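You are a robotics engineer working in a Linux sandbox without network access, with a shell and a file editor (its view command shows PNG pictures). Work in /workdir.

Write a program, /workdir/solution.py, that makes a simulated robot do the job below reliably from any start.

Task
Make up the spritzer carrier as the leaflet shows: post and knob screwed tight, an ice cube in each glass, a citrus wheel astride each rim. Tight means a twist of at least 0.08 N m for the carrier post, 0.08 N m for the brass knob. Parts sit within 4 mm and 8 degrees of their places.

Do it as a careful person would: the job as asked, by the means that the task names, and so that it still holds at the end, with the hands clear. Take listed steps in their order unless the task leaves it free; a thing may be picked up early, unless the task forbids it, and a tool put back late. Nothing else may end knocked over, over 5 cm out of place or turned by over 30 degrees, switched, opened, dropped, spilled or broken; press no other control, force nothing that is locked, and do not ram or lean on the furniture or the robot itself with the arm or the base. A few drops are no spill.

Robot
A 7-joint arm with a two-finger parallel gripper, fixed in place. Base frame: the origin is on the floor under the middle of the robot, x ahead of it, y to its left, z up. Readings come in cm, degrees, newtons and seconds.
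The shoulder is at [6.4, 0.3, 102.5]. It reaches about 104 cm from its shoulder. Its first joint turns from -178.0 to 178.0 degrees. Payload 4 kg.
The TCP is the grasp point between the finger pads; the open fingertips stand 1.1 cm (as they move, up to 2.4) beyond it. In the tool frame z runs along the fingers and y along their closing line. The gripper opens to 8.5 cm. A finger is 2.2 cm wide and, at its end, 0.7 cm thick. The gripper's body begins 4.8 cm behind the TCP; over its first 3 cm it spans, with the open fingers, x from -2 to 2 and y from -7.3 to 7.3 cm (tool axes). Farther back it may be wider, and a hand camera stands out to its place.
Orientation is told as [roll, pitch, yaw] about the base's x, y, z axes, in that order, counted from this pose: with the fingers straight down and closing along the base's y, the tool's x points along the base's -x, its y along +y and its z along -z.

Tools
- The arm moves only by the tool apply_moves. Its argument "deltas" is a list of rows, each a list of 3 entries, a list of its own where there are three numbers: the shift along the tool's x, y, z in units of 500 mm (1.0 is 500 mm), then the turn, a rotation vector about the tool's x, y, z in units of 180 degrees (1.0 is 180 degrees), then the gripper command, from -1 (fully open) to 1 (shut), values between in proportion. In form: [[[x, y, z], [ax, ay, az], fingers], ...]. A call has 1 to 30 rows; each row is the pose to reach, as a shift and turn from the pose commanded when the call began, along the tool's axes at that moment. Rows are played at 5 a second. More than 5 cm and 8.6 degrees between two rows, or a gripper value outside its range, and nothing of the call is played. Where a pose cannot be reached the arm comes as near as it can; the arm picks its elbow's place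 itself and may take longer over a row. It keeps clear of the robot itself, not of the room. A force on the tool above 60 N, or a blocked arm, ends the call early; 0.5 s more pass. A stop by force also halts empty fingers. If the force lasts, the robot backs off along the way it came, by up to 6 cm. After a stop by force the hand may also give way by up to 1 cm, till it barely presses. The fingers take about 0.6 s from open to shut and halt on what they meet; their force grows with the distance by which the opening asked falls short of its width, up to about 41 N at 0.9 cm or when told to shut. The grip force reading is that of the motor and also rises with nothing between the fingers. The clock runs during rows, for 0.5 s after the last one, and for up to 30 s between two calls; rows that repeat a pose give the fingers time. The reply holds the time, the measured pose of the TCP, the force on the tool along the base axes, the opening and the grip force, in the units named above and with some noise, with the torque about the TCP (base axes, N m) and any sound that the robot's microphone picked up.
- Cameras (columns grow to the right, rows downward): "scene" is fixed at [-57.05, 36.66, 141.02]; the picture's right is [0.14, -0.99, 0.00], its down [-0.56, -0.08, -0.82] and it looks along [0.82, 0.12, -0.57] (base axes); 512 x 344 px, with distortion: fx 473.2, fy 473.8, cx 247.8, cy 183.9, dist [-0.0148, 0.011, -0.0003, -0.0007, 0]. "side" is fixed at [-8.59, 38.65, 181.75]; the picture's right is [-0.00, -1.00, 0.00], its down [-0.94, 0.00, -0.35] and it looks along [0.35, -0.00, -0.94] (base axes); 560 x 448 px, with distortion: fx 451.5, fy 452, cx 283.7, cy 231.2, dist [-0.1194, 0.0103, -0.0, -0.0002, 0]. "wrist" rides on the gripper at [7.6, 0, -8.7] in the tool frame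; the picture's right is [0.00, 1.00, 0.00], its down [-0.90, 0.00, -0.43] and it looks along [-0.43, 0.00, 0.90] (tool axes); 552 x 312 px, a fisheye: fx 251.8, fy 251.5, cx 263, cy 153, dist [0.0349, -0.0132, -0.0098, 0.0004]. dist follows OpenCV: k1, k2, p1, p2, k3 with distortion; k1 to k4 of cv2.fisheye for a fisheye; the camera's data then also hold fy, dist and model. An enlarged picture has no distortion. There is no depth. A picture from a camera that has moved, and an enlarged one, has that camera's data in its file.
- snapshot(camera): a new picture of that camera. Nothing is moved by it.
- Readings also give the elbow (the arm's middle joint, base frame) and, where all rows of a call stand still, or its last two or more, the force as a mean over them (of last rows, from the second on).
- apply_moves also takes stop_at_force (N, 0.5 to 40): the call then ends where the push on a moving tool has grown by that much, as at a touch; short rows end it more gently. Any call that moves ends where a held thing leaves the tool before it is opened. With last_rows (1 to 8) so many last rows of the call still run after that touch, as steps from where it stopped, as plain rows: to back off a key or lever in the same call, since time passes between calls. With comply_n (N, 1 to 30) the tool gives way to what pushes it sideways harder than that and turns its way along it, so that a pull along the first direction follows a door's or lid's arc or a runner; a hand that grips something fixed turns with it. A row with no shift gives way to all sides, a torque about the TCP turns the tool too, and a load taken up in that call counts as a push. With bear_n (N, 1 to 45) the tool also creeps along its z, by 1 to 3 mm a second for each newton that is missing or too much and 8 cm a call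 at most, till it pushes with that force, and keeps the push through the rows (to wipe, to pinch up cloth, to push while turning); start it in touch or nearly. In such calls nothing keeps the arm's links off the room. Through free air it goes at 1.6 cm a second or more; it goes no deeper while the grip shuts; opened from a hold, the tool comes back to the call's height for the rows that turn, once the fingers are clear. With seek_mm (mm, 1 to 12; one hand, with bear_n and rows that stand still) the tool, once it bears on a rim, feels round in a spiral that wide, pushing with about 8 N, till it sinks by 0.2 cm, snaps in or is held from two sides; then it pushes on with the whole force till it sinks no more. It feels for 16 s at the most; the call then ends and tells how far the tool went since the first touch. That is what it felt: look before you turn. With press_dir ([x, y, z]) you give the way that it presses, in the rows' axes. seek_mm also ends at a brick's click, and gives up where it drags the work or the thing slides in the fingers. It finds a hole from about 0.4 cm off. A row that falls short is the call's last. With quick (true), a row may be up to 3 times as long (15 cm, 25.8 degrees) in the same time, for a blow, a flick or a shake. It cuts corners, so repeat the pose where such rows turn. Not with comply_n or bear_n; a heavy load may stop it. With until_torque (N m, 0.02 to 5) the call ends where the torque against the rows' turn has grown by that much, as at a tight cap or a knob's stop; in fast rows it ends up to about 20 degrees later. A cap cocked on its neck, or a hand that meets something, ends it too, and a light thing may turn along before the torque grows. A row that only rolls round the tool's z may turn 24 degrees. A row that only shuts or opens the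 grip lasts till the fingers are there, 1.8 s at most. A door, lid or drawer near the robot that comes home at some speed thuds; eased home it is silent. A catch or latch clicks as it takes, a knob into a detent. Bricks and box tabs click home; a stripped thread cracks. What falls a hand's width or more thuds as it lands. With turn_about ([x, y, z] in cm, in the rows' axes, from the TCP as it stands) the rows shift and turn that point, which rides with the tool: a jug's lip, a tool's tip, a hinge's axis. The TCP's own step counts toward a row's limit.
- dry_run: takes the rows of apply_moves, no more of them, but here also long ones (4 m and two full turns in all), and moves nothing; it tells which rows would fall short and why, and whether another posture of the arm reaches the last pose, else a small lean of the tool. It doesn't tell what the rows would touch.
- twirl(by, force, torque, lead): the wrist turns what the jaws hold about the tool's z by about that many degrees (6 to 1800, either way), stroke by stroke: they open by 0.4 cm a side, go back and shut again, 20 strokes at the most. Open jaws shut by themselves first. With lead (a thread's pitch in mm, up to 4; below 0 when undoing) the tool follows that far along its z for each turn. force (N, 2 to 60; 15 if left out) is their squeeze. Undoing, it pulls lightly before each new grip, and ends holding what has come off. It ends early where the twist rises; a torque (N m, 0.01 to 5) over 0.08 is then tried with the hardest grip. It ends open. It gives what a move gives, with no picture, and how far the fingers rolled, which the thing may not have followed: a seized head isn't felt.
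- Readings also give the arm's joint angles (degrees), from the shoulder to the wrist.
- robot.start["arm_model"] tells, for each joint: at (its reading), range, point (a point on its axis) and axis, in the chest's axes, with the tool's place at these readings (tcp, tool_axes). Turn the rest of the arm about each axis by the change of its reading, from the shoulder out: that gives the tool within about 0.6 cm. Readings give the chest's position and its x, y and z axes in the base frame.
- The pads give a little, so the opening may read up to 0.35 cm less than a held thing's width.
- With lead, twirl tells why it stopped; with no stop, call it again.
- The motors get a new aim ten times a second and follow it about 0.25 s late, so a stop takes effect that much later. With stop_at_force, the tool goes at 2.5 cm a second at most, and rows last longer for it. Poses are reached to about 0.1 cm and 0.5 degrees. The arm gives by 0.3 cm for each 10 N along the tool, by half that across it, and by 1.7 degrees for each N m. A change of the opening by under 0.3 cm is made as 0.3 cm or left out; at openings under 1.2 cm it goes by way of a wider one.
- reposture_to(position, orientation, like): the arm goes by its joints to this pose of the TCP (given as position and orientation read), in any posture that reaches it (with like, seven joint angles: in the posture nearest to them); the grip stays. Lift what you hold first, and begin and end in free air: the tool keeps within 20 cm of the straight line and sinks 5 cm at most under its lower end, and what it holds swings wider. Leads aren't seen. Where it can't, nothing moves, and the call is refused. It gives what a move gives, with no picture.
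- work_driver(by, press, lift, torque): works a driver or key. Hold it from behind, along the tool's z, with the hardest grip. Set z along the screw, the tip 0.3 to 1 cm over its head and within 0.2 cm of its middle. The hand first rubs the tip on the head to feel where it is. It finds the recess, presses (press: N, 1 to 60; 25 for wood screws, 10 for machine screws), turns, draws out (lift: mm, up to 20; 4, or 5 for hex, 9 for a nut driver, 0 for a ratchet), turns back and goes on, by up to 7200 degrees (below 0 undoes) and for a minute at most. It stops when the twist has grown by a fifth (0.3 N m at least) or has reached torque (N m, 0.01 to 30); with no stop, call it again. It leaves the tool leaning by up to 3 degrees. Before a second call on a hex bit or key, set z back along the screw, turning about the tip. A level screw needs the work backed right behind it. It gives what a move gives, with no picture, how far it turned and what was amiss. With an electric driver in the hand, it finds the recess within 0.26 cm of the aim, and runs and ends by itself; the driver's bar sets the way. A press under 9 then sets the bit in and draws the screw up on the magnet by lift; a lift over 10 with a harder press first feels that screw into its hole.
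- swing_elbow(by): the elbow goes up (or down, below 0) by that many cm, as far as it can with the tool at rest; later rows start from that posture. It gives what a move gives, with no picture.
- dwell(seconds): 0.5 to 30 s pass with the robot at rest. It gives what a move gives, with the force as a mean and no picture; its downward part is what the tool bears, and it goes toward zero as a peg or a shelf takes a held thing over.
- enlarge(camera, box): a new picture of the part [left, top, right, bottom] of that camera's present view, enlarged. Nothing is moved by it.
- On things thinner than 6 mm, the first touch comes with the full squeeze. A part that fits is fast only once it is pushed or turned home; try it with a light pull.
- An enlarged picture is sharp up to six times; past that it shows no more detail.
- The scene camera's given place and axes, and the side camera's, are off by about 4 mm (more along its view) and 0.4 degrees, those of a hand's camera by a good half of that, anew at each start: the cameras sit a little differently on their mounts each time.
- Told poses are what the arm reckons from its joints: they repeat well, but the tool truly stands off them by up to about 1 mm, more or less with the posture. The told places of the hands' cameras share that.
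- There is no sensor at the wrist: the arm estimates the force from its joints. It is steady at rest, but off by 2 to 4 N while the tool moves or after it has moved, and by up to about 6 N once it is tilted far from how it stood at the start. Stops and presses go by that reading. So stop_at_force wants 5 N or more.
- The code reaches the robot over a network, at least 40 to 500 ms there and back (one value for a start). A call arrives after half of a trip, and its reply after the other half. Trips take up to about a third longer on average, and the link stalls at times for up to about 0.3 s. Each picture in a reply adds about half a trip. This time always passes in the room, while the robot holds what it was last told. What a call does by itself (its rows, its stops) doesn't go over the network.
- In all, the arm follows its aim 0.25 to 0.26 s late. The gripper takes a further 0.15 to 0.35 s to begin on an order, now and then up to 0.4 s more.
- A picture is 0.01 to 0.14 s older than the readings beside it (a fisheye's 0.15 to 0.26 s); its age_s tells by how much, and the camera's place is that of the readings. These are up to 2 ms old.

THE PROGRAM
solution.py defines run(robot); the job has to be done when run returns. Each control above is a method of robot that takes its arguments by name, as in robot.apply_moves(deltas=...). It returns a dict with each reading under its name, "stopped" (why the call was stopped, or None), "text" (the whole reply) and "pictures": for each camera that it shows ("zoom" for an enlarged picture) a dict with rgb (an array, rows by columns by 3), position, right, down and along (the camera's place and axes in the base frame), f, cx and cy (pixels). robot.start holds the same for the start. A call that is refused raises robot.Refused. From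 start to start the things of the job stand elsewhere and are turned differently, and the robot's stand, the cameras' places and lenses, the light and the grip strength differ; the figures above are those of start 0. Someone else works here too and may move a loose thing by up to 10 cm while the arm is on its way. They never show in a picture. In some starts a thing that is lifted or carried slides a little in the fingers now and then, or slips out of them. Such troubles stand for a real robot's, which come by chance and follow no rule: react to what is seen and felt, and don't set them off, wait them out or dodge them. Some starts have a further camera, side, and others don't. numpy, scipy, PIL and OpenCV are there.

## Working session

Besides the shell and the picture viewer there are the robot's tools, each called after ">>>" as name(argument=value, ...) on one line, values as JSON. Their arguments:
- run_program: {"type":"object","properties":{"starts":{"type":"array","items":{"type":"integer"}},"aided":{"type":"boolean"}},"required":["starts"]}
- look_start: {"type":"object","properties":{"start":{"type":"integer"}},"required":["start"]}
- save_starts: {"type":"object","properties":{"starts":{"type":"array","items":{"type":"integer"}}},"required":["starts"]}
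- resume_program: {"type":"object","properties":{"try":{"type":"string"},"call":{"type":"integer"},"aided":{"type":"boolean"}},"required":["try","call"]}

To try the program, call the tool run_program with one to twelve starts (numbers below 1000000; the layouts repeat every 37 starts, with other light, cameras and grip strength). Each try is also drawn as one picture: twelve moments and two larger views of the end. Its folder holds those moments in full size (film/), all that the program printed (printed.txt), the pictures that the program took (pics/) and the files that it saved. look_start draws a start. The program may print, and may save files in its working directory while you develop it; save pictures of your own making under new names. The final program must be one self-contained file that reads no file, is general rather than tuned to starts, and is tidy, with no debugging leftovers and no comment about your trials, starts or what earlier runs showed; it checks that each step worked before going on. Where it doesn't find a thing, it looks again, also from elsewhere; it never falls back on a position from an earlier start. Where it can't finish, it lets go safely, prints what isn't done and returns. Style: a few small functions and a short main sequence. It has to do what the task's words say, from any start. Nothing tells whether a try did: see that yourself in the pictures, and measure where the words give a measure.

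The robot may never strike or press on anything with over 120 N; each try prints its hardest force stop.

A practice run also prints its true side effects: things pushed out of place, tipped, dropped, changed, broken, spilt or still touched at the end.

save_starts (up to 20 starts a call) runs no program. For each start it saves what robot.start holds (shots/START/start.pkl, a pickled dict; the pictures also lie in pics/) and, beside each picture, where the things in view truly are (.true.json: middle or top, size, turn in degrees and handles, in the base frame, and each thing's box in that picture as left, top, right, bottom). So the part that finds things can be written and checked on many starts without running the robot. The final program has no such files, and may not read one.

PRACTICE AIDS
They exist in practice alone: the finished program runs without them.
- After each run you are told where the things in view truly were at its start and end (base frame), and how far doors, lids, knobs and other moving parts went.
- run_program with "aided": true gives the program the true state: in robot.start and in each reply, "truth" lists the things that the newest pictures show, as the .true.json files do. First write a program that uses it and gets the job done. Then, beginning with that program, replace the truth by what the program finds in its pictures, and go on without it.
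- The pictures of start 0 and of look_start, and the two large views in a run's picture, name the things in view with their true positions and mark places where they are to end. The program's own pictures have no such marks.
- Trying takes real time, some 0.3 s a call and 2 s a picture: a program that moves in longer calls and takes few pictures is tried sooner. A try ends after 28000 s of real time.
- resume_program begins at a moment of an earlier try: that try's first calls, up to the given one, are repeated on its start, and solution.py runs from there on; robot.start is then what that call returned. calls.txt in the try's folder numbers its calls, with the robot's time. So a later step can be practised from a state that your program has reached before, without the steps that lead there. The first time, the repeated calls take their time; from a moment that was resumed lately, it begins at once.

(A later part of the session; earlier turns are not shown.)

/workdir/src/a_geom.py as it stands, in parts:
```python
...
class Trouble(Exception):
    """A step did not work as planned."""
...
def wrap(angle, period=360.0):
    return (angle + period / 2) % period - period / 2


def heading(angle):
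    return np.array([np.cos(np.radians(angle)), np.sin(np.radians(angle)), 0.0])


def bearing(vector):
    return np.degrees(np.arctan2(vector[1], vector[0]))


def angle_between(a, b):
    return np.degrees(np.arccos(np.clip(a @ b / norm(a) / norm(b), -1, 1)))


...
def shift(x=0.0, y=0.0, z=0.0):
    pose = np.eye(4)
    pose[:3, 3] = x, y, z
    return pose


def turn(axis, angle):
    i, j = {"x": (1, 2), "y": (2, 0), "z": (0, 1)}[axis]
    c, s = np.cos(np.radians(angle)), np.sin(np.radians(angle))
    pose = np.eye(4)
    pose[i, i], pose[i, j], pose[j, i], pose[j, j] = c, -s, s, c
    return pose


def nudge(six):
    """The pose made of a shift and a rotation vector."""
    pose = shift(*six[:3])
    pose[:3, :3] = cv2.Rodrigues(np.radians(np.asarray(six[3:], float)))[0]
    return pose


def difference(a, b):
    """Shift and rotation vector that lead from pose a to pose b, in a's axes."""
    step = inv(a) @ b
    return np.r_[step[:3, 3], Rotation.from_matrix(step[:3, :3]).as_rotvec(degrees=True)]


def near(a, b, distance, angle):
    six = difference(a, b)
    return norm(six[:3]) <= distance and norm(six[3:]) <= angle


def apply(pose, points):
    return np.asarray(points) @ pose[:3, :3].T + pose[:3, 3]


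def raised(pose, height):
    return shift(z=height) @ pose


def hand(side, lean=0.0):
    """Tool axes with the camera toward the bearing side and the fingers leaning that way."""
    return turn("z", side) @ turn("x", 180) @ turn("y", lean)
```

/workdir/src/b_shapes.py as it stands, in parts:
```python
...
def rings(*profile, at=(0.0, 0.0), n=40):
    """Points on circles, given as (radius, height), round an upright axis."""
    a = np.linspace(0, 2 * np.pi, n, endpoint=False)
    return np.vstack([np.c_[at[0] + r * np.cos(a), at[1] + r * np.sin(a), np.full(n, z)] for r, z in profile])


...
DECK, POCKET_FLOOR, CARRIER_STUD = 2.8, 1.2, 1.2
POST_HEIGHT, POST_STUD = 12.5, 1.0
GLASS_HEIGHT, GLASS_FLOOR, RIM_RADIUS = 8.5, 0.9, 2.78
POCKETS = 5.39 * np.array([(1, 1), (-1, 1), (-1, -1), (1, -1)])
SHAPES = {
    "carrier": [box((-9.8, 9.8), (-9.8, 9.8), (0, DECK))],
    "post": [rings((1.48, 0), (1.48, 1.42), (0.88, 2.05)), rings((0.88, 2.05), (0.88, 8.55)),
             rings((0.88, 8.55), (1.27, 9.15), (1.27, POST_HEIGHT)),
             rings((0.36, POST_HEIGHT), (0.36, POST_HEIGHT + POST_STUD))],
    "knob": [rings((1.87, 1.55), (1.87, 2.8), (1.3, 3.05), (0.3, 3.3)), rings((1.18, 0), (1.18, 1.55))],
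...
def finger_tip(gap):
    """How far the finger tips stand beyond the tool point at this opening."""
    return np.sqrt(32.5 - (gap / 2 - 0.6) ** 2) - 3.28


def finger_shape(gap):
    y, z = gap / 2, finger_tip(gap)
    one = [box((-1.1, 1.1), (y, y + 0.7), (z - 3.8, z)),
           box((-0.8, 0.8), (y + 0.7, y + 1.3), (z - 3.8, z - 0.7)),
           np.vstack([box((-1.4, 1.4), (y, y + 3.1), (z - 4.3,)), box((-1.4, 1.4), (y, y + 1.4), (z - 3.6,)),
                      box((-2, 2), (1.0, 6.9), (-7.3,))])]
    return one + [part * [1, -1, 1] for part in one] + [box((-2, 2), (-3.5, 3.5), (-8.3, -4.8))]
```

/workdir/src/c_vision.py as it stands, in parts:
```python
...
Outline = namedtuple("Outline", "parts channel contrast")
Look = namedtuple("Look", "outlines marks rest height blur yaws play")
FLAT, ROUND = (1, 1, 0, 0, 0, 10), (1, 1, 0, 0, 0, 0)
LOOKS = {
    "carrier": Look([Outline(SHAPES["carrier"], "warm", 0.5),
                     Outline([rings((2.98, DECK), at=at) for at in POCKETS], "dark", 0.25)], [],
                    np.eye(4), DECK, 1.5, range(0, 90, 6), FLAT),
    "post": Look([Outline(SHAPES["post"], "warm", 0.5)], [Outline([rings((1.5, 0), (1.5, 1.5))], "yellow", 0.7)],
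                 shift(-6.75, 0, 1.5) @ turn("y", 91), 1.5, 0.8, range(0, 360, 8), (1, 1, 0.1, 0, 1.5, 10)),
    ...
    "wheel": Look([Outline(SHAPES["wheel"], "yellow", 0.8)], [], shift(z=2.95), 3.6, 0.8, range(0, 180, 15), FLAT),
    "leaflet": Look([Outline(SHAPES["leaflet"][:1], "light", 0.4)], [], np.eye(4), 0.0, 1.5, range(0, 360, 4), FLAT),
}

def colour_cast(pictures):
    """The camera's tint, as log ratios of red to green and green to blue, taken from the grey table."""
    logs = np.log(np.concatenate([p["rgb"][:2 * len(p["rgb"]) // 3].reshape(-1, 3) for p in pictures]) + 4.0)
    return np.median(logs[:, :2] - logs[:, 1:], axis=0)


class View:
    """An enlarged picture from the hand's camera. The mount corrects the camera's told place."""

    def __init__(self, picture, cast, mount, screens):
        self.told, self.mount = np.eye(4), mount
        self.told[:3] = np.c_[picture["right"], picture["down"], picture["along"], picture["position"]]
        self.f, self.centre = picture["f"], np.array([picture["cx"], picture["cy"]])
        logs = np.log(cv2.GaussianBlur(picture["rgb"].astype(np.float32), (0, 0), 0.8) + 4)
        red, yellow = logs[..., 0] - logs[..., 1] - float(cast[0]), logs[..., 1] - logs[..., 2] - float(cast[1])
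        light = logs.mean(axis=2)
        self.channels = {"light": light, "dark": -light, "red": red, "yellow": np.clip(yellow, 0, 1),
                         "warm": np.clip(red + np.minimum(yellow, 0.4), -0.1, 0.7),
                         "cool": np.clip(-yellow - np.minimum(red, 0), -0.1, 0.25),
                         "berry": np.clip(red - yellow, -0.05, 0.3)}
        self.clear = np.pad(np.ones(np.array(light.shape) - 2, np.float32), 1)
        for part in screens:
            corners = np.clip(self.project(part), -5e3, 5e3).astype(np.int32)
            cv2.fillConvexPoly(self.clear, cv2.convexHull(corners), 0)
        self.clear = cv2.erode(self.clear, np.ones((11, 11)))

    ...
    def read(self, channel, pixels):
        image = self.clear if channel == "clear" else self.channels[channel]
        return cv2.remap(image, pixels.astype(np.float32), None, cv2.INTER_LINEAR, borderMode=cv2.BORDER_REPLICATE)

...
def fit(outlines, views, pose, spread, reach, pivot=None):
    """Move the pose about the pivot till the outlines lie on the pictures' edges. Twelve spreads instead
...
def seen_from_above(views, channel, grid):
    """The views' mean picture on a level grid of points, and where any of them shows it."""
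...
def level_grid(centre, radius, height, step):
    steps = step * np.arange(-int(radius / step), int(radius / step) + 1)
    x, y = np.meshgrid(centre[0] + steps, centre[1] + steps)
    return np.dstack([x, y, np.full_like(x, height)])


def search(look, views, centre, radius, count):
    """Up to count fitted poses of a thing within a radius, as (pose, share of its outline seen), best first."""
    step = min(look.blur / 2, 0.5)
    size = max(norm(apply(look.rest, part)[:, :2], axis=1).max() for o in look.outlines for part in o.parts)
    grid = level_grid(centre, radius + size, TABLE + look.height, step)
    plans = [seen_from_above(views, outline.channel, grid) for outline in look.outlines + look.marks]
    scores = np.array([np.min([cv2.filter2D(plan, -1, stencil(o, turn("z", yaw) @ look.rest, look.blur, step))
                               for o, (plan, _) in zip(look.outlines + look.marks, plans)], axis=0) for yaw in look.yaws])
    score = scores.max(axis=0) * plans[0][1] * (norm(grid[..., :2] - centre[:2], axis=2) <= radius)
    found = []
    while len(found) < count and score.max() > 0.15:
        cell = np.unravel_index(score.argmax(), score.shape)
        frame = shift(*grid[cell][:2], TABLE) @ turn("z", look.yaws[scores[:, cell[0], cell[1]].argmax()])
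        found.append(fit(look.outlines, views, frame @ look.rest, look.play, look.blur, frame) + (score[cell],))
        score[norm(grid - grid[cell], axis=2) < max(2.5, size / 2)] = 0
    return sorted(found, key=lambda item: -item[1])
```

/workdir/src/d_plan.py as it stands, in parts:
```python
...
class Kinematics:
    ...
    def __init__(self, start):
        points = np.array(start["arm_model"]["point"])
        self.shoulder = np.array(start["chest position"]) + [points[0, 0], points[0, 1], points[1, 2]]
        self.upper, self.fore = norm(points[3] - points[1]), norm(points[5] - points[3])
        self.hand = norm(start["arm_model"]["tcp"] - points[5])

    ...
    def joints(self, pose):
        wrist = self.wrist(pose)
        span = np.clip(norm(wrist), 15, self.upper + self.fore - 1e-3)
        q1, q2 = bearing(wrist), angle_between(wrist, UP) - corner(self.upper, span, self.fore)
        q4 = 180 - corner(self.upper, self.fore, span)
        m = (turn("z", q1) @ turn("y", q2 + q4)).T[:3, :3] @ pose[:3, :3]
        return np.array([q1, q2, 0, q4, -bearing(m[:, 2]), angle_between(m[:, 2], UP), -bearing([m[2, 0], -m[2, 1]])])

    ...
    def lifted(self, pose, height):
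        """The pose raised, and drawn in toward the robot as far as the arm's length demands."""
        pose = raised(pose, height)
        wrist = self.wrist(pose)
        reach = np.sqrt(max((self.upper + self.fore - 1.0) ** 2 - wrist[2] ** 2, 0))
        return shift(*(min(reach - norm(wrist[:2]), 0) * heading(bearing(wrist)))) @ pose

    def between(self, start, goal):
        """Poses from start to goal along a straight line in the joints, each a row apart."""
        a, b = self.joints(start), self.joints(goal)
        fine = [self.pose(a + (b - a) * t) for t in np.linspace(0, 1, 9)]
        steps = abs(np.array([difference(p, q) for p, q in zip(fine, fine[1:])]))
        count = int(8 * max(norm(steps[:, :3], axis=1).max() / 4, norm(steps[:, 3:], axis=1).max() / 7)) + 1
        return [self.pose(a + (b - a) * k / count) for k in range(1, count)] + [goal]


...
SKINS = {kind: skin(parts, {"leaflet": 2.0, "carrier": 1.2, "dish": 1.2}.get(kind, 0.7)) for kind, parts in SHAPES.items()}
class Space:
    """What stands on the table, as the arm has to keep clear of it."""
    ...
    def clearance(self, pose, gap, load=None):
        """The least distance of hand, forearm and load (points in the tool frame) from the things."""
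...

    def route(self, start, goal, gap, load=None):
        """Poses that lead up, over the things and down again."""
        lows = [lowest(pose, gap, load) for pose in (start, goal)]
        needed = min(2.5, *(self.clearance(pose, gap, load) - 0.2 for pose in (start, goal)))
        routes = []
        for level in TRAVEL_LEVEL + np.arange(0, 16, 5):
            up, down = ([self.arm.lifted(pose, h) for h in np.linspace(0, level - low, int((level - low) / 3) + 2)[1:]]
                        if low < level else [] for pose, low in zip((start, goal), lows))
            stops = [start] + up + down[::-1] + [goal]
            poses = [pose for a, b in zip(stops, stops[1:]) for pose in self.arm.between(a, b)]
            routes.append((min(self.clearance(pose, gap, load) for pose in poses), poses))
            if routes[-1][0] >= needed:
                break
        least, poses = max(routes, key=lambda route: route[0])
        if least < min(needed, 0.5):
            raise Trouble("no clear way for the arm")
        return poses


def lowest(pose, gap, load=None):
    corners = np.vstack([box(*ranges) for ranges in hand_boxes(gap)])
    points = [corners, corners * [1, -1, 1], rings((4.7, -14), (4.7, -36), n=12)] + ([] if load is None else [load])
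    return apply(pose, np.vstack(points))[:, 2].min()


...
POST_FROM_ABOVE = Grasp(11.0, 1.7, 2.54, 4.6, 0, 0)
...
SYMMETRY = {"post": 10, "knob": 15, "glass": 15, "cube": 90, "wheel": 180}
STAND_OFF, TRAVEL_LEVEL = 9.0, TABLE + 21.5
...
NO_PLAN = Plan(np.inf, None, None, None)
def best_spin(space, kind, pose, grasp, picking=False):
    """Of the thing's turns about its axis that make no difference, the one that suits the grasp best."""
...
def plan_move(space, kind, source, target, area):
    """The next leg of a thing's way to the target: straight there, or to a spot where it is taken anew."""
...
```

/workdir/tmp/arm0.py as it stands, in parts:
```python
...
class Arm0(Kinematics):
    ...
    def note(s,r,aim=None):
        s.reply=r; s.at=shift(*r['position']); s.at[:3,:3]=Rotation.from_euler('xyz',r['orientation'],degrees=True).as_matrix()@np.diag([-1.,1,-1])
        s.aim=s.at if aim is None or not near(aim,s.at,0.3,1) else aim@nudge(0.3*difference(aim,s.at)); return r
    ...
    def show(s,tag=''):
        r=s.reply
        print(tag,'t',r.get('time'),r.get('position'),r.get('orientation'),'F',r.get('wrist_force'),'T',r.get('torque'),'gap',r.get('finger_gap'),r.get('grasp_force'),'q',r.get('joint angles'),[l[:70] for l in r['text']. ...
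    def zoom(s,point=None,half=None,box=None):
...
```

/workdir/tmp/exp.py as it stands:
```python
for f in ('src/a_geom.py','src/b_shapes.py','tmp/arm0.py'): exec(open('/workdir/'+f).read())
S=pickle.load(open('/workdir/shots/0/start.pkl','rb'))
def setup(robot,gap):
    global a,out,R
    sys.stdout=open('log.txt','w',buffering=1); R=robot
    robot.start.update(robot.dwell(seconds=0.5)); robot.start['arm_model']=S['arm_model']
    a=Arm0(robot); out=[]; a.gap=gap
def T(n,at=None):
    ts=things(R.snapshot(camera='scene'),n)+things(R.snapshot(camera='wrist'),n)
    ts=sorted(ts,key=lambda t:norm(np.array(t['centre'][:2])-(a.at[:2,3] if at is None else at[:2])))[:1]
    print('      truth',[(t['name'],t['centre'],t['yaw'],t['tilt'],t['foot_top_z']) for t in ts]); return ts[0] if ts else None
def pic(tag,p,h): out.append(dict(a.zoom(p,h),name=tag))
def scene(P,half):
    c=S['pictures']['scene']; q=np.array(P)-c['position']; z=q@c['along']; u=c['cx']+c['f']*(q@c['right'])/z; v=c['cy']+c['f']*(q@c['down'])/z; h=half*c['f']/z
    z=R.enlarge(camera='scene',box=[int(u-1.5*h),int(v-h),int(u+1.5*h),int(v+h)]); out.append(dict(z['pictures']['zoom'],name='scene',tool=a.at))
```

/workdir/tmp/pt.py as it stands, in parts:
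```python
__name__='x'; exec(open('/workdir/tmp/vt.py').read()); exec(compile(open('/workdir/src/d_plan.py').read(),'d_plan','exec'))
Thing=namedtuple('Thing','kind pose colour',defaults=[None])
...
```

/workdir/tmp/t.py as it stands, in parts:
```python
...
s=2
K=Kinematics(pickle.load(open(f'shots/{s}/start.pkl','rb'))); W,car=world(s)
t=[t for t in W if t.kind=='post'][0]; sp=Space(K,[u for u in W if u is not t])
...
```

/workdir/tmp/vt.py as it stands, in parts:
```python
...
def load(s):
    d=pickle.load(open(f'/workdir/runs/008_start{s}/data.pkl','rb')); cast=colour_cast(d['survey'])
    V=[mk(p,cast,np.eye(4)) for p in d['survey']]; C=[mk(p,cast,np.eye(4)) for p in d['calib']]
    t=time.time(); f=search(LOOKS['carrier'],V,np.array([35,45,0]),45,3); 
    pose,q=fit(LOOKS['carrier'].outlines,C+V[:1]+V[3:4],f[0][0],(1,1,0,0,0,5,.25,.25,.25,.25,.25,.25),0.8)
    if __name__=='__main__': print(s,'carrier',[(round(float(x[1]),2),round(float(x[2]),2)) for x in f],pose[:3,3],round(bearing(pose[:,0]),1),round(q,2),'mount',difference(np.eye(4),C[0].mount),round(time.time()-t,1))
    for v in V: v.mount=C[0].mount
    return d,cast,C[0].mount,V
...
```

```bash
cd /workdir; python3 - <<'E'
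import pickle,numpy as np
P=np.array([pickle.load(open(f'shots/{s}/start.pkl','rb'))['position'] for s in range(37)])
print(P.min(0),P.max(0)); S=pickle.load(open('shots/3/start.pkl','rb')); print(S.keys(),S['pictures']['wrist'].keys())
p='/workdir/src/d_plan.py'; s=open(p).read()
old=s[s.index('    def route('):s.index('def lowest')]
new='''    def route(self, start, goal, gap, load=None):
        """The poses that lead up and over the things, and those that lead down again to the goal."""
        needed = min(2.5, *(self.clearance(pose, gap, load) - 0.2 for pose in (start, goal)))
        routes = []
        for level in TRAVEL_LEVEL + np.arange(0, 16, 5):
            up, down = (self.arm.column(pose, level - lowest(pose, gap, load)) for pose in (start, goal))
            over, down = up[1:] + self.arm.between(up[-1], down[-1]), down[-2::-1]
            routes.append((min(self.clearance(pose, gap, load) for pose in over + down), over, down))
            if routes[-1][0] >= needed:
                break
        least, over, down = max(routes, key=lambda route: route[0])
        if least < min(needed, 0.5):
            raise Trouble("no clear way for the arm")
        return over, down


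'''
s=s.replace(old,new)
s=s.replace('''    def between(self''','''    def column(self, pose, height):
        """The pose and those above it, a row apart."""
        return [pose] + [self.lifted(pose, h) for h in np.linspace(0, height, max(int(height / 2.5 + 1.9), 1))[1:]]

    def between(self''')
open(p,'w').write(s)
p='/workdir/src/c_vision.py'; s=open(p).read()
s=s.replace('''    "leaflet": Look([Outline(SHAPES["leaflet"][:1], "light", 0.4)], [], np.eye(4)''','''    "leaflet": Look([Outline(SHAPES["leaflet"][:1], "light", 0.4)], [], np.eye(4)''')
s=s.replace("look.blur, frame) + (score[cell],))","look.blur, frame))")
open(p,'w').write(s)
E
cat > src/e_arm.py <<'E'


# ---------------------------------------------------------------- the arm

OPEN, DOWNWARD = 8.5, np.diag([-1.0, 1.0, -1.0])
WIDE_VIEW = (0.21, 0.0, 0.74, 0.8)


class Arm(Kinematics):
    """Moves the tool and takes pictures. The load is the skin of what it holds, in the tool frame."""

    def __init__(self, robot):
        super().__init__(robot.start)
        self.robot, self.gap, self.load = robot, OPEN, None
        self.note(robot.start)
        self.lens = robot.start["pictures"]["wrist"]
        self.camera = inv(self.at) @ camera_pose(self.lens)

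    def note(self, reply, aim=None):
        """Keep the measured pose, and the commanded one that the next rows count from."""
        self.reply, self.at = reply, shift(*reply["position"])
        self.at[:3, :3] = Rotation.from_euler("xyz", reply["orientation"], degrees=True).as_matrix() @ DOWNWARD
        reached = aim is not None and not reply.get("stopped") and near(aim, self.at, 0.3, 1.0)
        self.aim = aim @ nudge(0.3 * difference(aim, self.at)) if reached else self.at

    def play(self, poses, **options):
        """Run through the poses; returns why the motion was stopped, or None."""
        for first in range(0, len(poses), 30):
            part = poses[first:first + 30]
            steps = [difference(self.aim, pose) for pose in part]
            rows = [[(step[:3] / 50).tolist(), (step[3:] / 180).tolist(), 1 - 2 * self.gap / OPEN] for step in steps]
            self.note(self.robot.apply_moves(deltas=rows, **options), part[-1])
            if self.reply["stopped"] or not near(self.at, part[-1], 2.0, 5.0):
                return self.reply["stopped"] or "the arm fell short"

    def straight(self, goal, stride=3.0):
        six = difference(self.aim, goal)
        count = int(max(norm(six[:3]) / stride, norm(six[3:]) / 7)) + 1
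        return [self.aim @ nudge(six * k / count) for k in range(1, count + 1)]

    def follow(self, poses):
        """Move through free air and make sure of arriving."""
        stopped = self.play(poses + poses[-1:])
        if stopped or not near(self.at, poses[-1], 0.35, 1.5):
            raise Trouble(stopped or "the arm fell short")

    def move(self, goal, stride=3.0):
        self.follow(self.straight(goal, stride))

    def feel(self, goal, stride=0.5):
        """Move toward the goal till something is touched; returns how far short of it the tool stands."""
        for _ in range(3):
            before = self.at
            if not self.play(self.straight(goal, stride), stop_at_force=6) or near(before, self.at, 0.3, 5):
                break
        return norm(self.at[:3, 3] - goal[:3, 3])

    def reposture(self, goal):
        """Go to the goal by the joints, ending in the elbow-up posture."""
        angles = Rotation.from_matrix(goal[:3, :3] @ DOWNWARD).as_euler("xyz", degrees=True)
        self.note(self.robot.reposture_to(position=goal[:3, 3].tolist(), orientation=angles.tolist(),
                                          like=self.joints(goal).tolist()), goal)

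    def travel(self, goal, space):
        over, down = space.route(self.aim, goal, self.gap, self.load)
        stopped = self.play(over)
        if stopped and stopped != "the arm fell short":
            raise Trouble(stopped)
        if stopped or abs(self.joints(over[-1]) - self.reply["joint angles"]).max() > 25:
            self.reposture(over[-1])
        self.follow(down or [goal])

    def grip(self, gap):
        """Set the fingers and return their opening."""
        self.gap = gap
        self.play([self.aim] * 5)
        return self.reply["finger_gap"]

    def picture(self, points=None):
        """An enlarged picture round the points, or a wide one of all that the fingers leave in view."""
        size = np.array(self.lens["rgb"].shape[1::-1])
        low, high = size * WIDE_VIEW[:2], size * WIDE_VIEW[2:]
        if points is not None:
            rays = apply(inv(self.at @ self.camera), points)
            aside = norm(rays[:, :2], axis=1, keepdims=True) + 1e-9
            pixels = self.lens["f"] * np.arctan2(aside, rays[:, 2:]) * rays[:, :2] / aside
            middle = (pixels.min(axis=0) + pixels.max(axis=0)) / 2 + [self.lens["cx"], self.lens["cy"]]
            half = np.clip(np.ptp(pixels, axis=0).max() / 2 + 10, 40, size[1] / 2 - 6)
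            middle = np.clip(middle, half, size - half)
            low, high = middle - half, middle + half
        picture = self.robot.enlarge(camera="wrist", box=[int(v) for v in (*low, *high)])["pictures"]["zoom"]
        return dict(picture, fingers=[apply(self.at, part) for part in finger_shape(self.reply["finger_gap"])])
E
python3 - <<'E'
p='/workdir/src/c_vision.py'; s=open(p).read()
s=s.replace('''class View:''','''def camera_pose(picture):
    return np.vstack([np.c_[picture["right"], picture["down"], picture["along"], picture["position"]], [0, 0, 0, 1]])


class View:''')
s=s.replace('''        self.told, self.mount = np.eye(4), mount
        self.told[:3] = np.c_[picture["right"], picture["down"], picture["along"], picture["position"]]
''','''        self.told, self.mount = camera_pose(picture), mount
''')
open(p,'w').write(s)
E
cat > src/f_scene.py <<'E'


# ---------------------------------------------------------------- what is where

class Thing:
    def __init__(self, kind, pose, flavour=None):
        self.kind, self.pose, self.flavour = kind, pose, flavour

    @property
    def points(self):
        return apply(self.pose, np.vstack(SHAPES[self.kind]))

    @property
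    def middle(self):
        return self.points.mean(axis=0)


class Place:
    """Where the leaflet puts a thing, in the carrier's frame."""

    def __init__(self, kind, offset, flavour=None):
        self.kind, self.offset, self.flavour, self.filled = kind, offset, flavour, False

    @property
    def name(self):
        return f"{self.flavour or ''} {self.kind}".strip()


def leaflet_places():
    """Limes go on one diagonal and lemons on the other, each pointing to its corner of the carrier."""
    places = [Place("post", shift(z=DECK)), Place("knob", shift(z=DECK + POST_HEIGHT))]
    for k, pocket in enumerate(POCKETS):
        glass = shift(*pocket, POCKET_FLOOR)
        astride = turn("z", bearing(pocket)) @ shift(RIM_RADIUS, 0, GLASS_HEIGHT - WHEEL_SLOT)
        places += [Place("glass", glass), Place("cube", glass @ shift(z=GLASS_FLOOR)),
                   Place("wheel", glass @ astride, ("lime", "lemon")[k % 2])]
    return places


SURVEY = [(0, 42, 0), (-30, 42, 0), (-30, 62, 20), (-8, 62, 20), (14, 62, 20), (36, 62, 20), (30, 42, 0)]
WIDER_SURVEY = [(48, 52, 10), (24, 66, 25), (3, 52, 10), (-20, 66, 25), (-45, 52, 10)]
SURVEY_HEIGHT = TABLE + 36
SURE = 0.3


class Scene:
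    """Finds the things with the hand's camera and keeps track of them."""

    def __init__(self, arm):
        self.arm, self.cast, self.mount = arm, None, None
        self.carrier, self.loose, self.standing, self.area = None, [], [], None
        self.places = leaflet_places()
        overview = arm.robot.start["pictures"]["scene"]
        position, along = np.array(overview["position"]), np.array(overview["along"])
        self.azimuth = bearing(position + along * (TABLE - position[2]) / along[2] - arm.shoulder)

    def ahead(self, distance, aside=0.0, height=TABLE):
        return np.r_[self.arm.shoulder[:2], height] + distance * heading(self.azimuth + aside)

    def target(self, place):
        return self.carrier.pose @ place.offset

    def placed(self):
        return [Thing(place.kind, self.target(place)) for place in self.places if place.filled]

    def space(self, ignore=lambda thing: False):
        things = [self.carrier] + self.placed() + self.loose + self.standing
        return Space(self.arm, [thing for thing in things if not ignore(thing)])

    def view(self, picture, screens=()):
        mount = np.eye(4) if self.mount is None else self.mount
        return View(picture, self.cast, mount, picture["fingers"] + list(screens))

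    def look(self, points=None, screens=()):
        return self.view(self.arm.picture(points), screens)

    def tour(self, stations):
        """Wide pictures from above the table, each station as (turn aside, distance, lean)."""
        arm, pictures = self.arm, []
        arm.follow(arm.column(arm.aim, SURVEY_HEIGHT - arm.aim[2, 3]))
        for aside, distance, lean in stations:
            pose = shift(*self.ahead(distance, aside, SURVEY_HEIGHT)) @ hand(self.azimuth + aside, lean)
            if not pictures:
                arm.reposture(pose)
            arm.follow(arm.between(arm.aim, pose))
            pictures.append(arm.picture())
        return pictures

    def survey(self):
        """Look over the whole table, and again from elsewhere if something is missing."""
        pictures = []
        for stations in (SURVEY, WIDER_SURVEY):
            pictures += self.tour(stations)
            self.cast = colour_cast(pictures) if self.cast is None else self.cast
            if self.find_carrier(pictures) and self.find_parts([self.view(picture) for picture in pictures]):
                break
        if self.carrier is None:
            raise Trouble("the carrier was not found")

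    def find_carrier(self, pictures):
        views = [self.view(picture) for picture in pictures]
        found = search(LOOKS["carrier"], views, self.ahead(52), 45, 3)
        if not found or found[0][1] < 0.2:
            return False
        if self.carrier is None:
            self.carrier, self.standing = Thing("carrier", found[0][0]), [self.find_leaflet(views)]
            self.calibrate(views)
        else:
            self.shift_carrier(found[0][0])
        return True

    def shift_carrier(self, pose):
        """Take a new pose of the carrier, keeping its pockets' identity."""
        quarters = round(wrap(bearing(self.carrier.pose[:, 0]) - bearing(pose[:, 0])) / 90)
        self.carrier.pose = pose @ turn("z", 90 * quarters)

    def find_leaflet(self, views):
        look = LOOKS["leaflet"]._replace(yaws=self.azimuth - 90 + np.arange(-32, 33, 4))
        found = [fit(look.outlines, views, pose, FLAT, 5.0) for pose, _ in search(look, views, self.ahead(72), 22, 6)]
        if not found:
            raise Trouble("the leaflet was not found")
        return Thing("leaflet", max(found, key=lambda item: item[1])[0])

    def calibrate(self, views):
        """Look at the carrier from four sides, to fit both its pose and the camera's true mount."""
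        centre, close = self.carrier.pose[:3, 3], []
        for side in (135, 45, -45, -135):
            pose = shift(*centre[:2], TABLE + 23) @ hand(bearing(centre - self.arm.shoulder) + side)
            self.arm.travel(self.arm.lifted(pose, 0), self.space())
            close.append(self.look(self.carrier.points))
        self.carrier.pose, _ = fit(LOOKS["carrier"].outlines, close + views, self.carrier.pose, FLAT + (0.25,) * 6, 0.8)
        self.mount = close[0].mount
        grid = apply(self.carrier.pose, level_grid((0, 0), 9, DECK, 0.2))
        along_y, along_x = np.gradient(ndimage.gaussian_filter(seen_from_above(close, "light", grid)[0], 2))
        if np.median(abs(along_x)) > np.median(abs(along_y)):
            self.carrier.pose = self.carrier.pose @ turn("z", 90)

    def find_parts(self, views):
        """Find the things that are still to be placed; tells whether all of them were seen."""
        leaflet, self.loose = self.standing[0], []
        wanted = [place.kind for place in self.places if not place.filled]
        for kind in ("post", "glass", "cube", "wheel", "knob"):
            taken = KDTree(np.vstack([apply(thing.pose, SKINS[thing.kind])[:, :2]
                                      for thing in [self.carrier, leaflet] + self.loose]))
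            things = [Thing(kind, pose) for pose, share in search(LOOKS[kind], views, self.ahead(52), 55, 12) if share > SURE]
            self.loose += [thing for thing in things if taken.query(thing.middle[:2])[0] > 1.2][:wanted.count(kind)]
        for thing in self.loose:
            if thing.kind == "wheel":
                top = apply(thing.pose, [[[0, 0, 2.38]]])
                thing.flavour = "lime" if seen_from_above(views, "red", top)[0].mean() < -0.15 else "lemon"
        if self.area is None:
            self.standing += [Thing(support, thing.pose) for thing in self.loose
                              for kind, support in (("wheel", "rack"), ("cube", "dish")) if thing.kind == kind]
            self.area = np.vstack([thing.middle for thing in self.loose] + [self.carrier.points, leaflet.points[:4]])
        return len(self.loose) == len(wanted)

    def sight(self, thing):
        """Measure a loose thing anew from where the hand is; returns how far it lay from the place expected."""
        around = thing.middle + rings((np.ptp(thing.points[:, :2], axis=0).max() / 2 + 2.5, 0))
        found = search(LOOKS[thing.kind], [self.look(np.vstack([thing.points, around]))], thing.middle, 2.0, 1)
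        if not found or found[0][1] < SURE:
            raise Trouble(f"the {thing.kind} is no longer where it was")
        before, thing.pose = thing.pose, closest_spin(thing.kind, found[0][0], thing.pose)
        return norm(before[:3, 3] - thing.pose[:3, 3])

    def sight_carrier(self, screens):
        """Check the carrier's pose from where the hand is, and follow it if it has shifted."""
        view = self.look(self.carrier.points, screens)
        pose, share = fit(LOOKS["carrier"].outlines, [view], self.carrier.pose, (0.3, 0.3, 0, 0, 0, 1.5), 0.8)
        if share < SURE:
            raise Trouble("the carrier is no longer where it was")
        self.carrier.pose = pose


def closest_spin(kind, pose, like):
    """The pose, turned about the thing's axis without making a difference, that is closest to another."""
    spin = bearing((inv(pose) @ like)[:, 0])
    return pose @ turn("z", spin if SYMMETRY[kind] < 90 else round(spin / SYMMETRY[kind]) * SYMMETRY[kind])
E
cat > src/g_job.py <<'E'


# ---------------------------------------------------------------- the job

ICE_SQUEEZE, THREAD_LEAD, TIGHT = 0.25, 1.25, 0.2
# How far above its place a thing is first met or let go, and how far above that it is lined up.
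ENTRY = {"post": CARRIER_STUD, "knob": POST_STUD, "glass": DECK - POCKET_FLOOR, "cube": 7.6, "wheel": 3.1}
CUBE_FALL = GLASS_HEIGHT - GLASS_FLOOR - 2.3
STUDS = {"post": rings((0.36, DECK), (0.36, DECK + CARRIER_STUD)),
         "knob": rings((0.36, DECK + POST_HEIGHT), (0.36, DECK + POST_HEIGHT + POST_STUD))}


class Job:
    def __init__(self, robot):
        self.arm = Arm(robot)
        self.scene = Scene(self.arm)
        self.held, self.grasp, self.in_hand = None, None, None

    # -- choosing

    def goal(self, place):
        """The pose in which the thing is let go."""
        return raised(self.scene.target(place), CUBE_FALL * (place.kind == "cube"))

    def space_for(self, thing, place):
        """The obstacles to a thing's move: all but the thing, what it rests on and the glass that takes it."""
        support = {"cube": "dish", "wheel": "rack"}.get(thing.kind)
        goal = self.goal(place)[:2, 3]
        return self.scene.space(lambda other: other is thing or other.kind == support
                                or (support and other.kind == "glass" and norm(other.pose[:2, 3] - goal) < 4))

    def choose(self, place):
        """The loose thing that is easiest to bring to the place, and the plan for it."""
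        things = [thing for thing in self.scene.loose if (thing.kind, thing.flavour) == (place.kind, place.flavour)]
        if not things:
            raise Trouble(f"no {place.name} was found")
        best = NO_PLAN, None
        for thing in sorted(things, key=lambda thing: abs(norm(thing.middle - self.arm.shoulder) - 55)):
            plan = plan_move(self.space_for(thing, place), thing.kind, thing.pose, self.goal(place), self.scene.area)
            best = min(best, (plan, thing), key=lambda item: item[0].cost)
            if plan.cost < 0.5:
                break
        if best[1] is None:
            raise Trouble(f"the {place.name} is out of reach")
        return best

    # -- taking

    def take(self, thing, plan):
        arm, grasp = self.arm, plan.grasp
        thing.pose, arm.gap = plan.source, OPEN
        arm.travel(thing.pose @ grasp.tool @ shift(z=-STAND_OFF), self.scene.space())
        if self.scene.sight(thing) > 0.8:
            raise Trouble(f"the {thing.kind} has been moved")
        arm.gap = grasp.loose
        arm.move(thing.pose @ grasp.tool @ shift(z=-STAND_OFF + 1.5))
        if arm.feel(thing.pose @ grasp.tool) > 0.4:
            raise Trouble(f"something is in the way of the {thing.kind}")
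        self.held, self.grasp, self.in_hand = thing, grasp, inv(arm.at) @ thing.pose
        self.in_hand[1, 3] = 0
        arm.grip(grasp.width - ICE_SQUEEZE if thing.kind == "cube" else 0)
        self.scene.loose.remove(thing)
        arm.load = apply(self.in_hand, SKINS[thing.kind])
        self.check_grip()
        arm.follow([arm.lifted(arm.aim, h) for h in np.arange(0.5, 5, 0.75)])
        self.check_grip()

    def check_grip(self):
        if not -0.45 < self.arm.reply["finger_gap"] - self.grasp.width < 0.3:
            raise Trouble(f"the {self.held.kind} is not in the fingers")

    def measure_held(self, view):
        """See how the thing lies in the fingers now."""
        arm, kind = self.arm, self.held.kind
        pivot = arm.at @ shift(z=finger_tip(self.grasp.width) - self.grasp.bite)
        spread = (0.2, 0.03, 0.2, 0.2, {"post": 2.0, "glass": 1.0}.get(kind, 0.3), 0.2)
        pose, share = fit(LOOKS[kind].outlines, [view], arm.at @ self.in_hand, spread, 0.6, pivot)
        if share < SURE:
            raise Trouble(f"the {kind} has slid in the fingers")
        self.in_hand = inv(arm.at) @ pose

    # -- putting down

    def tool_for(self, pose):
        return pose @ inv(self.in_hand)

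    def held_parts(self):
        return [apply(self.arm.at @ self.in_hand, part) for part in SHAPES[self.held.kind]]

    def let_go(self, gap=None):
        self.arm.grip(gap or self.grasp.loose)
        self.held, self.arm.load = None, None

    def withdraw(self):
        self.arm.follow([self.arm.lifted(self.arm.aim, h) for h in (0.5, 1.5, 3, 5, 7, 9)])

    def set_aside(self, pose):
        """Put the held thing down on the table."""
        arm, thing = self.arm, self.held
        arm.travel(arm.lifted(self.tool_for(pose), 4), self.scene.space())
        self.check_grip()
        self.measure_held(self.look_at_held())
        if arm.feel(self.tool_for(raised(pose, -0.15)), 0.3) > 0.8:
            raise Trouble(f"the {thing.kind} met something on its way down")
        self.let_go()
        thing.pose = pose
        self.scene.loose.append(thing)
        self.withdraw()

    def look_at_held(self):
        return self.scene.look(np.vstack(self.held_parts()))

    def line_up(self, place, spin):
        """Bring the held thing just over its place, by what the camera sees of both."""
        arm, scene, kind = self.arm, self.scene, place.kind
        over = lambda height: self.tool_for(raised(scene.target(place) @ spin, ENTRY[kind] + height))
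        arm.travel(over(2.5), scene.space())
        self.check_grip()
        scene.sight_carrier(self.held_parts())
        if kind in STUDS:
            view = scene.look(np.vstack(self.held_parts() + [apply(scene.carrier.pose, STUDS[kind])]))
            self.measure_held(view)
            pose, share = fit([Outline([STUDS[kind]], "yellow", 0.6)], [view], scene.carrier.pose, (0.1, 0.1, 0, 0, 0, 0), 0.3)
            if share > SURE:
                scene.carrier.pose = pose
        else:
            self.measure_held(self.look_at_held())
        arm.move(over(0.6), 1.0)

    def lower(self, place, spin, depth):
        """Lower the held thing till it rests; returns its height over its place."""
        target = self.scene.target(place) @ spin
        self.arm.feel(self.tool_for(raised(target, depth)), 0.2)
        return (self.arm.at @ self.in_hand)[2, 3] - target[2, 3]

    def put(self, place, spin):
        """Put the held thing into its place."""
        arm, kind = self.arm, place.kind
        depth, seated = {"post": (0.1, 0.85), "knob": (0.5, 1.3), "glass": (-0.2, 0.6),
                         "cube": (CUBE_FALL, CUBE_FALL + 0.5), "wheel": (0.05, 0.6)}[kind]
        for _ in range(3):
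            self.line_up(place, spin)
            if self.lower(place, spin, depth) < seated:
                break
        else:
            raise Trouble(f"the {kind} does not go into its place")
        if kind == "knob":
            self.start_thread()
            self.tighten()
        self.let_go({"post": POST_FROM_ABOVE.loose, "cube": 3.15}.get(kind))
        self.withdraw()
        if kind == "post":
            self.screw_post(place)
        place.filled = True

    # -- screwing

    def start_thread(self):
        arm = self.arm
        room = min(arm.reply["joint angles"][6] + 160, 300)
        arm.play([arm.aim @ turn("z", angle) for angle in np.arange(0, room, 15)], bear_n=5)

    def tighten(self):
        for _ in range(6):
            self.arm.note(self.arm.robot.twirl(by=720, force=30, torque=TIGHT, lead=THREAD_LEAD))
            self.arm.gap = self.arm.reply["finger_gap"]
            if "rose to the torque" in (self.arm.reply["stopped"] or ""):
                return
        raise Trouble("the thread does not get tight")

    def screw_post(self, place):
        arm, post = self.arm, Thing("post", raised(self.scene.target(place), 0.4))
        _, pose = best_spin(self.scene.space(), "post", post.pose, POST_FROM_ABOVE)
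        self.scene.standing.append(post)
        arm.travel(raised(pose @ POST_FROM_ABOVE.tool, 6), self.scene.space())
        self.scene.standing.remove(post)
        if arm.feel(pose @ POST_FROM_ABOVE.tool) > 0.4:
            raise Trouble("the post does not stand on its stud")
        self.tighten()
        self.let_go(POST_FROM_ABOVE.loose)
        self.withdraw()

    # -- one step

    def fill(self, place):
        for _ in range(3):
            plan, thing = self.choose(place)
            spin = inv(self.goal(place)) @ plan.target
            self.take(thing, plan)
            if norm(spin[:3, 3]) < 0.01:
                return self.put(place, spin)
            self.set_aside(plan.target)
        raise Trouble(f"the {place.name} could not be brought within reach")

    def next_place(self):
        """The leaflet's order; within a step the far side of the carrier comes first."""
        order = list(ENTRY)
        return min((place for place in self.scene.places if not place.filled), default=None,
                   key=lambda place: (order.index(place.kind), -norm(self.scene.target(place)[:3, 3] - self.arm.shoulder)))


def run(robot):
    job = Job(robot)
    job.scene.survey()
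    while place := job.next_place():
        job.fill(place)
    job.scene.tour(SURVEY[:1])
E
sed -i 's/^GLASS_HEIGHT, GLASS_FLOOR, RIM_RADIUS = 8.5, 0.9, 2.78/GLASS_HEIGHT, GLASS_FLOOR, RIM_RADIUS, WHEEL_SLOT = 8.5, 0.9, 2.76, 0.7/' src/b_shapes.py
cat > tmp/dev.py <<'E'
# development wrapper: logs calls, fits and truth; appended after the program
import sys,pickle,time,traceback
np.set_printoptions(precision=2,suppress=True,linewidth=200,sign=' ')
_run=run; REC=[]; DEPTH=[0]; LAST={}
def P(*a): print(' '*DEPTH[0]+' '.join(str(x) for x in a))
def fmt(p): return '(%.2f %.2f %.2f|%.1f t%.1f)'%(*p[:3,3],bearing(p[:,0]) if abs(p[2,2])>.7 else bearing(p[:,2]),angle_between(p[:3,2],UP))
KNOWN=('time','position','orientation','wrist_force','mean force','torque','finger_gap','grasp_force','joint angles','elbow','chest position','chest axes',"joints allow a turn about the tool's z of")
class Proxy:
    def __init__(s,r): s._r=r; s.start=r.start; s.Refused=r.Refused; s.n=0
    def __getattr__(s,name):
        f=getattr(s._r,name)
        def call(**kw):
            r=f(**kw); s.n+=1
            if name=='enlarge':
                LAST['truth']=r.get('truth'); P('#%d pic%d'%(s.n,len(REC)),kw['box'])
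                z=dict(r['pictures']['zoom']); z['rgb']=cv2.imencode('.png',z['rgb'])[1]
                REC.append(dict(z,tool=JOB.arm.at,gap=JOB.arm.reply['finger_gap'],truth=r.get('truth'),where=[f.name for f in traceback.extract_stack()[:-1] if f.name not in('w','call')][-6:],
                    held=JOB.held and (JOB.held.kind,JOB.in_hand.copy(),tuple(JOB.grasp)),carrier=JOB.scene.carrier and JOB.scene.carrier.pose.copy(),mount=JOB.scene.mount,cast=JOB.scene.cast,filled=[p.filled for p in JOB.scene.places]))
            else:
                extra=[l[:110] for l in r['text'].split('\n') if l.split(':')[0] not in KNOWN and l.strip()]
                P('#%d'%s.n,name[:7],len(kw.get('deltas',[])) or '',{k:v for k,v in kw.items() if k not in('deltas','position','orientation','like')} or '','t',r.get('time'),r.get('position'),'F',r.get('wrist_force'),'gap',r.get('finger_gap'),r.get('grasp_force'),'q',[round(q) for q in r.get('joint angles',[])],extra or '')
            return r
        return call
def logged(owner,name,before=None,after=None):
    f=getattr(owner,name) if owner else globals()[name]
    def w(*a,**k):
        if before: P(name,before(*a,**k))
        DEPTH[0]+=bool(before)
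        try: r=f(*a,**k)
        except Trouble as e:
            if not getattr(e,'told',0): P('TROUBLE in',name,e); e.told=1
            raise
        finally: DEPTH[0]-=bool(before)
        if after and (t:=after(r,*a,**k)): P('->',name,t)
        return r
    setattr(owner,name,w) if owner else globals().__setitem__(name,w)
def true_of(kind,xyz):
    ts=[t for t in LAST.get('truth') or [] if kind in t['name'].split()[-1]]
    if not ts: return ''
    t=min(ts,key=lambda t:norm(np.array(t['centre'])-xyz)); return 'TRUE %s y%s t%s z%s'%(t['centre'],t['yaw'],t['tilt'],t['foot_top_z'])
_search=search
def search(*a,**k):
    LAST['quiet']=1
    try: r=_search(*a,**k)
    finally: LAST['quiet']=0
    P('search',[k for k,l in LOOKS.items() if l.outlines is a[0].outlines],' '.join('%.0f,%.0f:%.2f'%(*p[:2,3],q) for p,q in r[:8])); return r
logged(None,'fit',after=lambda r,o,v,p,*a,**k: None if LAST.get('quiet') else '%s q%.2f moved %s'%(fmt(r[0]),r[1],np.r_[r[0][:3,3]-p[:3,3],difference(p,r[0])[3:]]))
logged(Scene,'survey',lambda s:'',lambda r,s:'mount %s carrier %s '%(difference(np.eye(4),s.mount),fmt(s.carrier.pose))+' '.join((t.flavour or t.kind)+fmt(t.pose) for t in s.loose+s.standing[:1]))
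logged(Scene,'sight',after=lambda r,s,t,*a:'%s %s'%(t.middle,true_of(t.kind,t.middle)))
logged(Scene,'sight_carrier',after=lambda r,s,*a:true_of('carrier',s.carrier.middle))
logged(Job,'fill',lambda s,p:'==== %s %s'%(p.name,fmt(s.scene.target(p))))
logged(Job,'take',lambda s,t,p:'%s %s cost %.1f %s'%(t.kind,fmt(t.pose),p.cost,tuple(p.grasp)))
logged(Job,'measure_held',after=lambda r,s,*a:'%s vs plan %s %s'%(Thing(s.held.kind,s.arm.at@s.in_hand).middle,difference(np.eye(4),s.in_hand@s.grasp.tool),true_of(s.held.kind,s.arm.at[:3,3])))
logged(Job,'lower',after=lambda r,*a:'%.2f'%r)
for n in ('put','set_aside','tighten','screw_post','line_up','start_thread','recover','inspect','make_room'):
    if hasattr(Job,n): logged(Job,n,lambda *a,**k:'')
_init=Job.__init__
def _i(s,r):
    global JOB; JOB=s; _init(s,r)
Job.__init__=_i
def run(robot):
    out=sys.stdout; sys.stdout=open('log.txt','w',buffering=1); t=time.time(); msg=''
    try: _run(Proxy(robot))
    except Exception: traceback.print_exc(file=sys.stdout); msg=traceback.format_exc().strip().split('\n')[-1]
    pickle.dump(REC,open('rec.pkl','wb')); print('real',time.time()-t); sys.stdout=out
    print(sum(p.filled for p in JOB.scene.places),'filled',int(time.time()-t),'s',msg,[l.strip()[:90] for l in open('log.txt') if 'TROUBLE' in l])
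E
cat > build.sh <<'E'
#!/bin/sh
cd /workdir; cat src/?_*.py > final.py
if [ "$1" = final ]; then cp final.py solution.py; else cat final.py tmp/dev.py $1 > solution.py; fi
python3 -c "exec(compile(open('solution.py').read(),'s','exec'))" && wc -l final.py
E
chmod +x build.sh; ./build.sh
```

```text
[ 15.05 -14.32  98.53] [ 53.78  43.46 109.5 ]
dict_keys(['stopped', 'text', 'time', 'position', 'orientation', 'wrist_force', 'torque', 'finger_gap', 'grasp_force', 'joint angles', 'elbow', 'chest position', 'chest axes', 'pictures', 'arm_model']) dict_keys(['position', 'right', 'down', 'along', 'f', 'cx', 'cy', 'fy', 'dist', 'model', 'age_s', 'rgb'])
1072 final.py
```

```bash
cd /workdir && ls && ls src tmp runs && cat build.sh && wc -l src/*.py tmp/dev.py
```

```text
build.sh
final.py
pics
runs
shots
solution.py
src
start0
tmp
runs:
003_start0
004_start0
005_start0
006_start0
007_start0
008_start0
008_start17
008_start2
008_start8
009_start0
010_start0
011_start0

src:
a_geom.py
b_shapes.py
c_vision.py
d_plan.py
e_arm.py
f_scene.py
g_job.py

tmp:
a.png
arm0.py
b.png
cal.py
d.py
dev.py
exp.py
g.py
kin.py
leaf.py
leaflets.pkl
lib0.py
m_scene0.png
m_scene1.png
m_scene2.png
m_scene3.png
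m_side0.png
m_side1.png
m_side2.png
m_side3.png
mm.py
mont.py
o1.txt
o2.txt
pt.py
t.py
truth.py
vis0.py
vt.py
#!/bin/sh
cd /workdir; cat src/?_*.py > final.py
if [ "$1" = final ]; then cp final.py solution.py; else cat final.py tmp/dev.py $1 > solution.py; fi
python3 -c "exec(compile(open('solution.py').read(),'s','exec'))" && wc -l final.py
   89 src/a_geom.py
   57 src/b_shapes.py
  197 src/c_vision.py
  252 src/d_plan.py
   92 src/e_arm.py
  178 src/f_scene.py
  207 src/g_job.py
   66 tmp/dev.py
 1138 total
```

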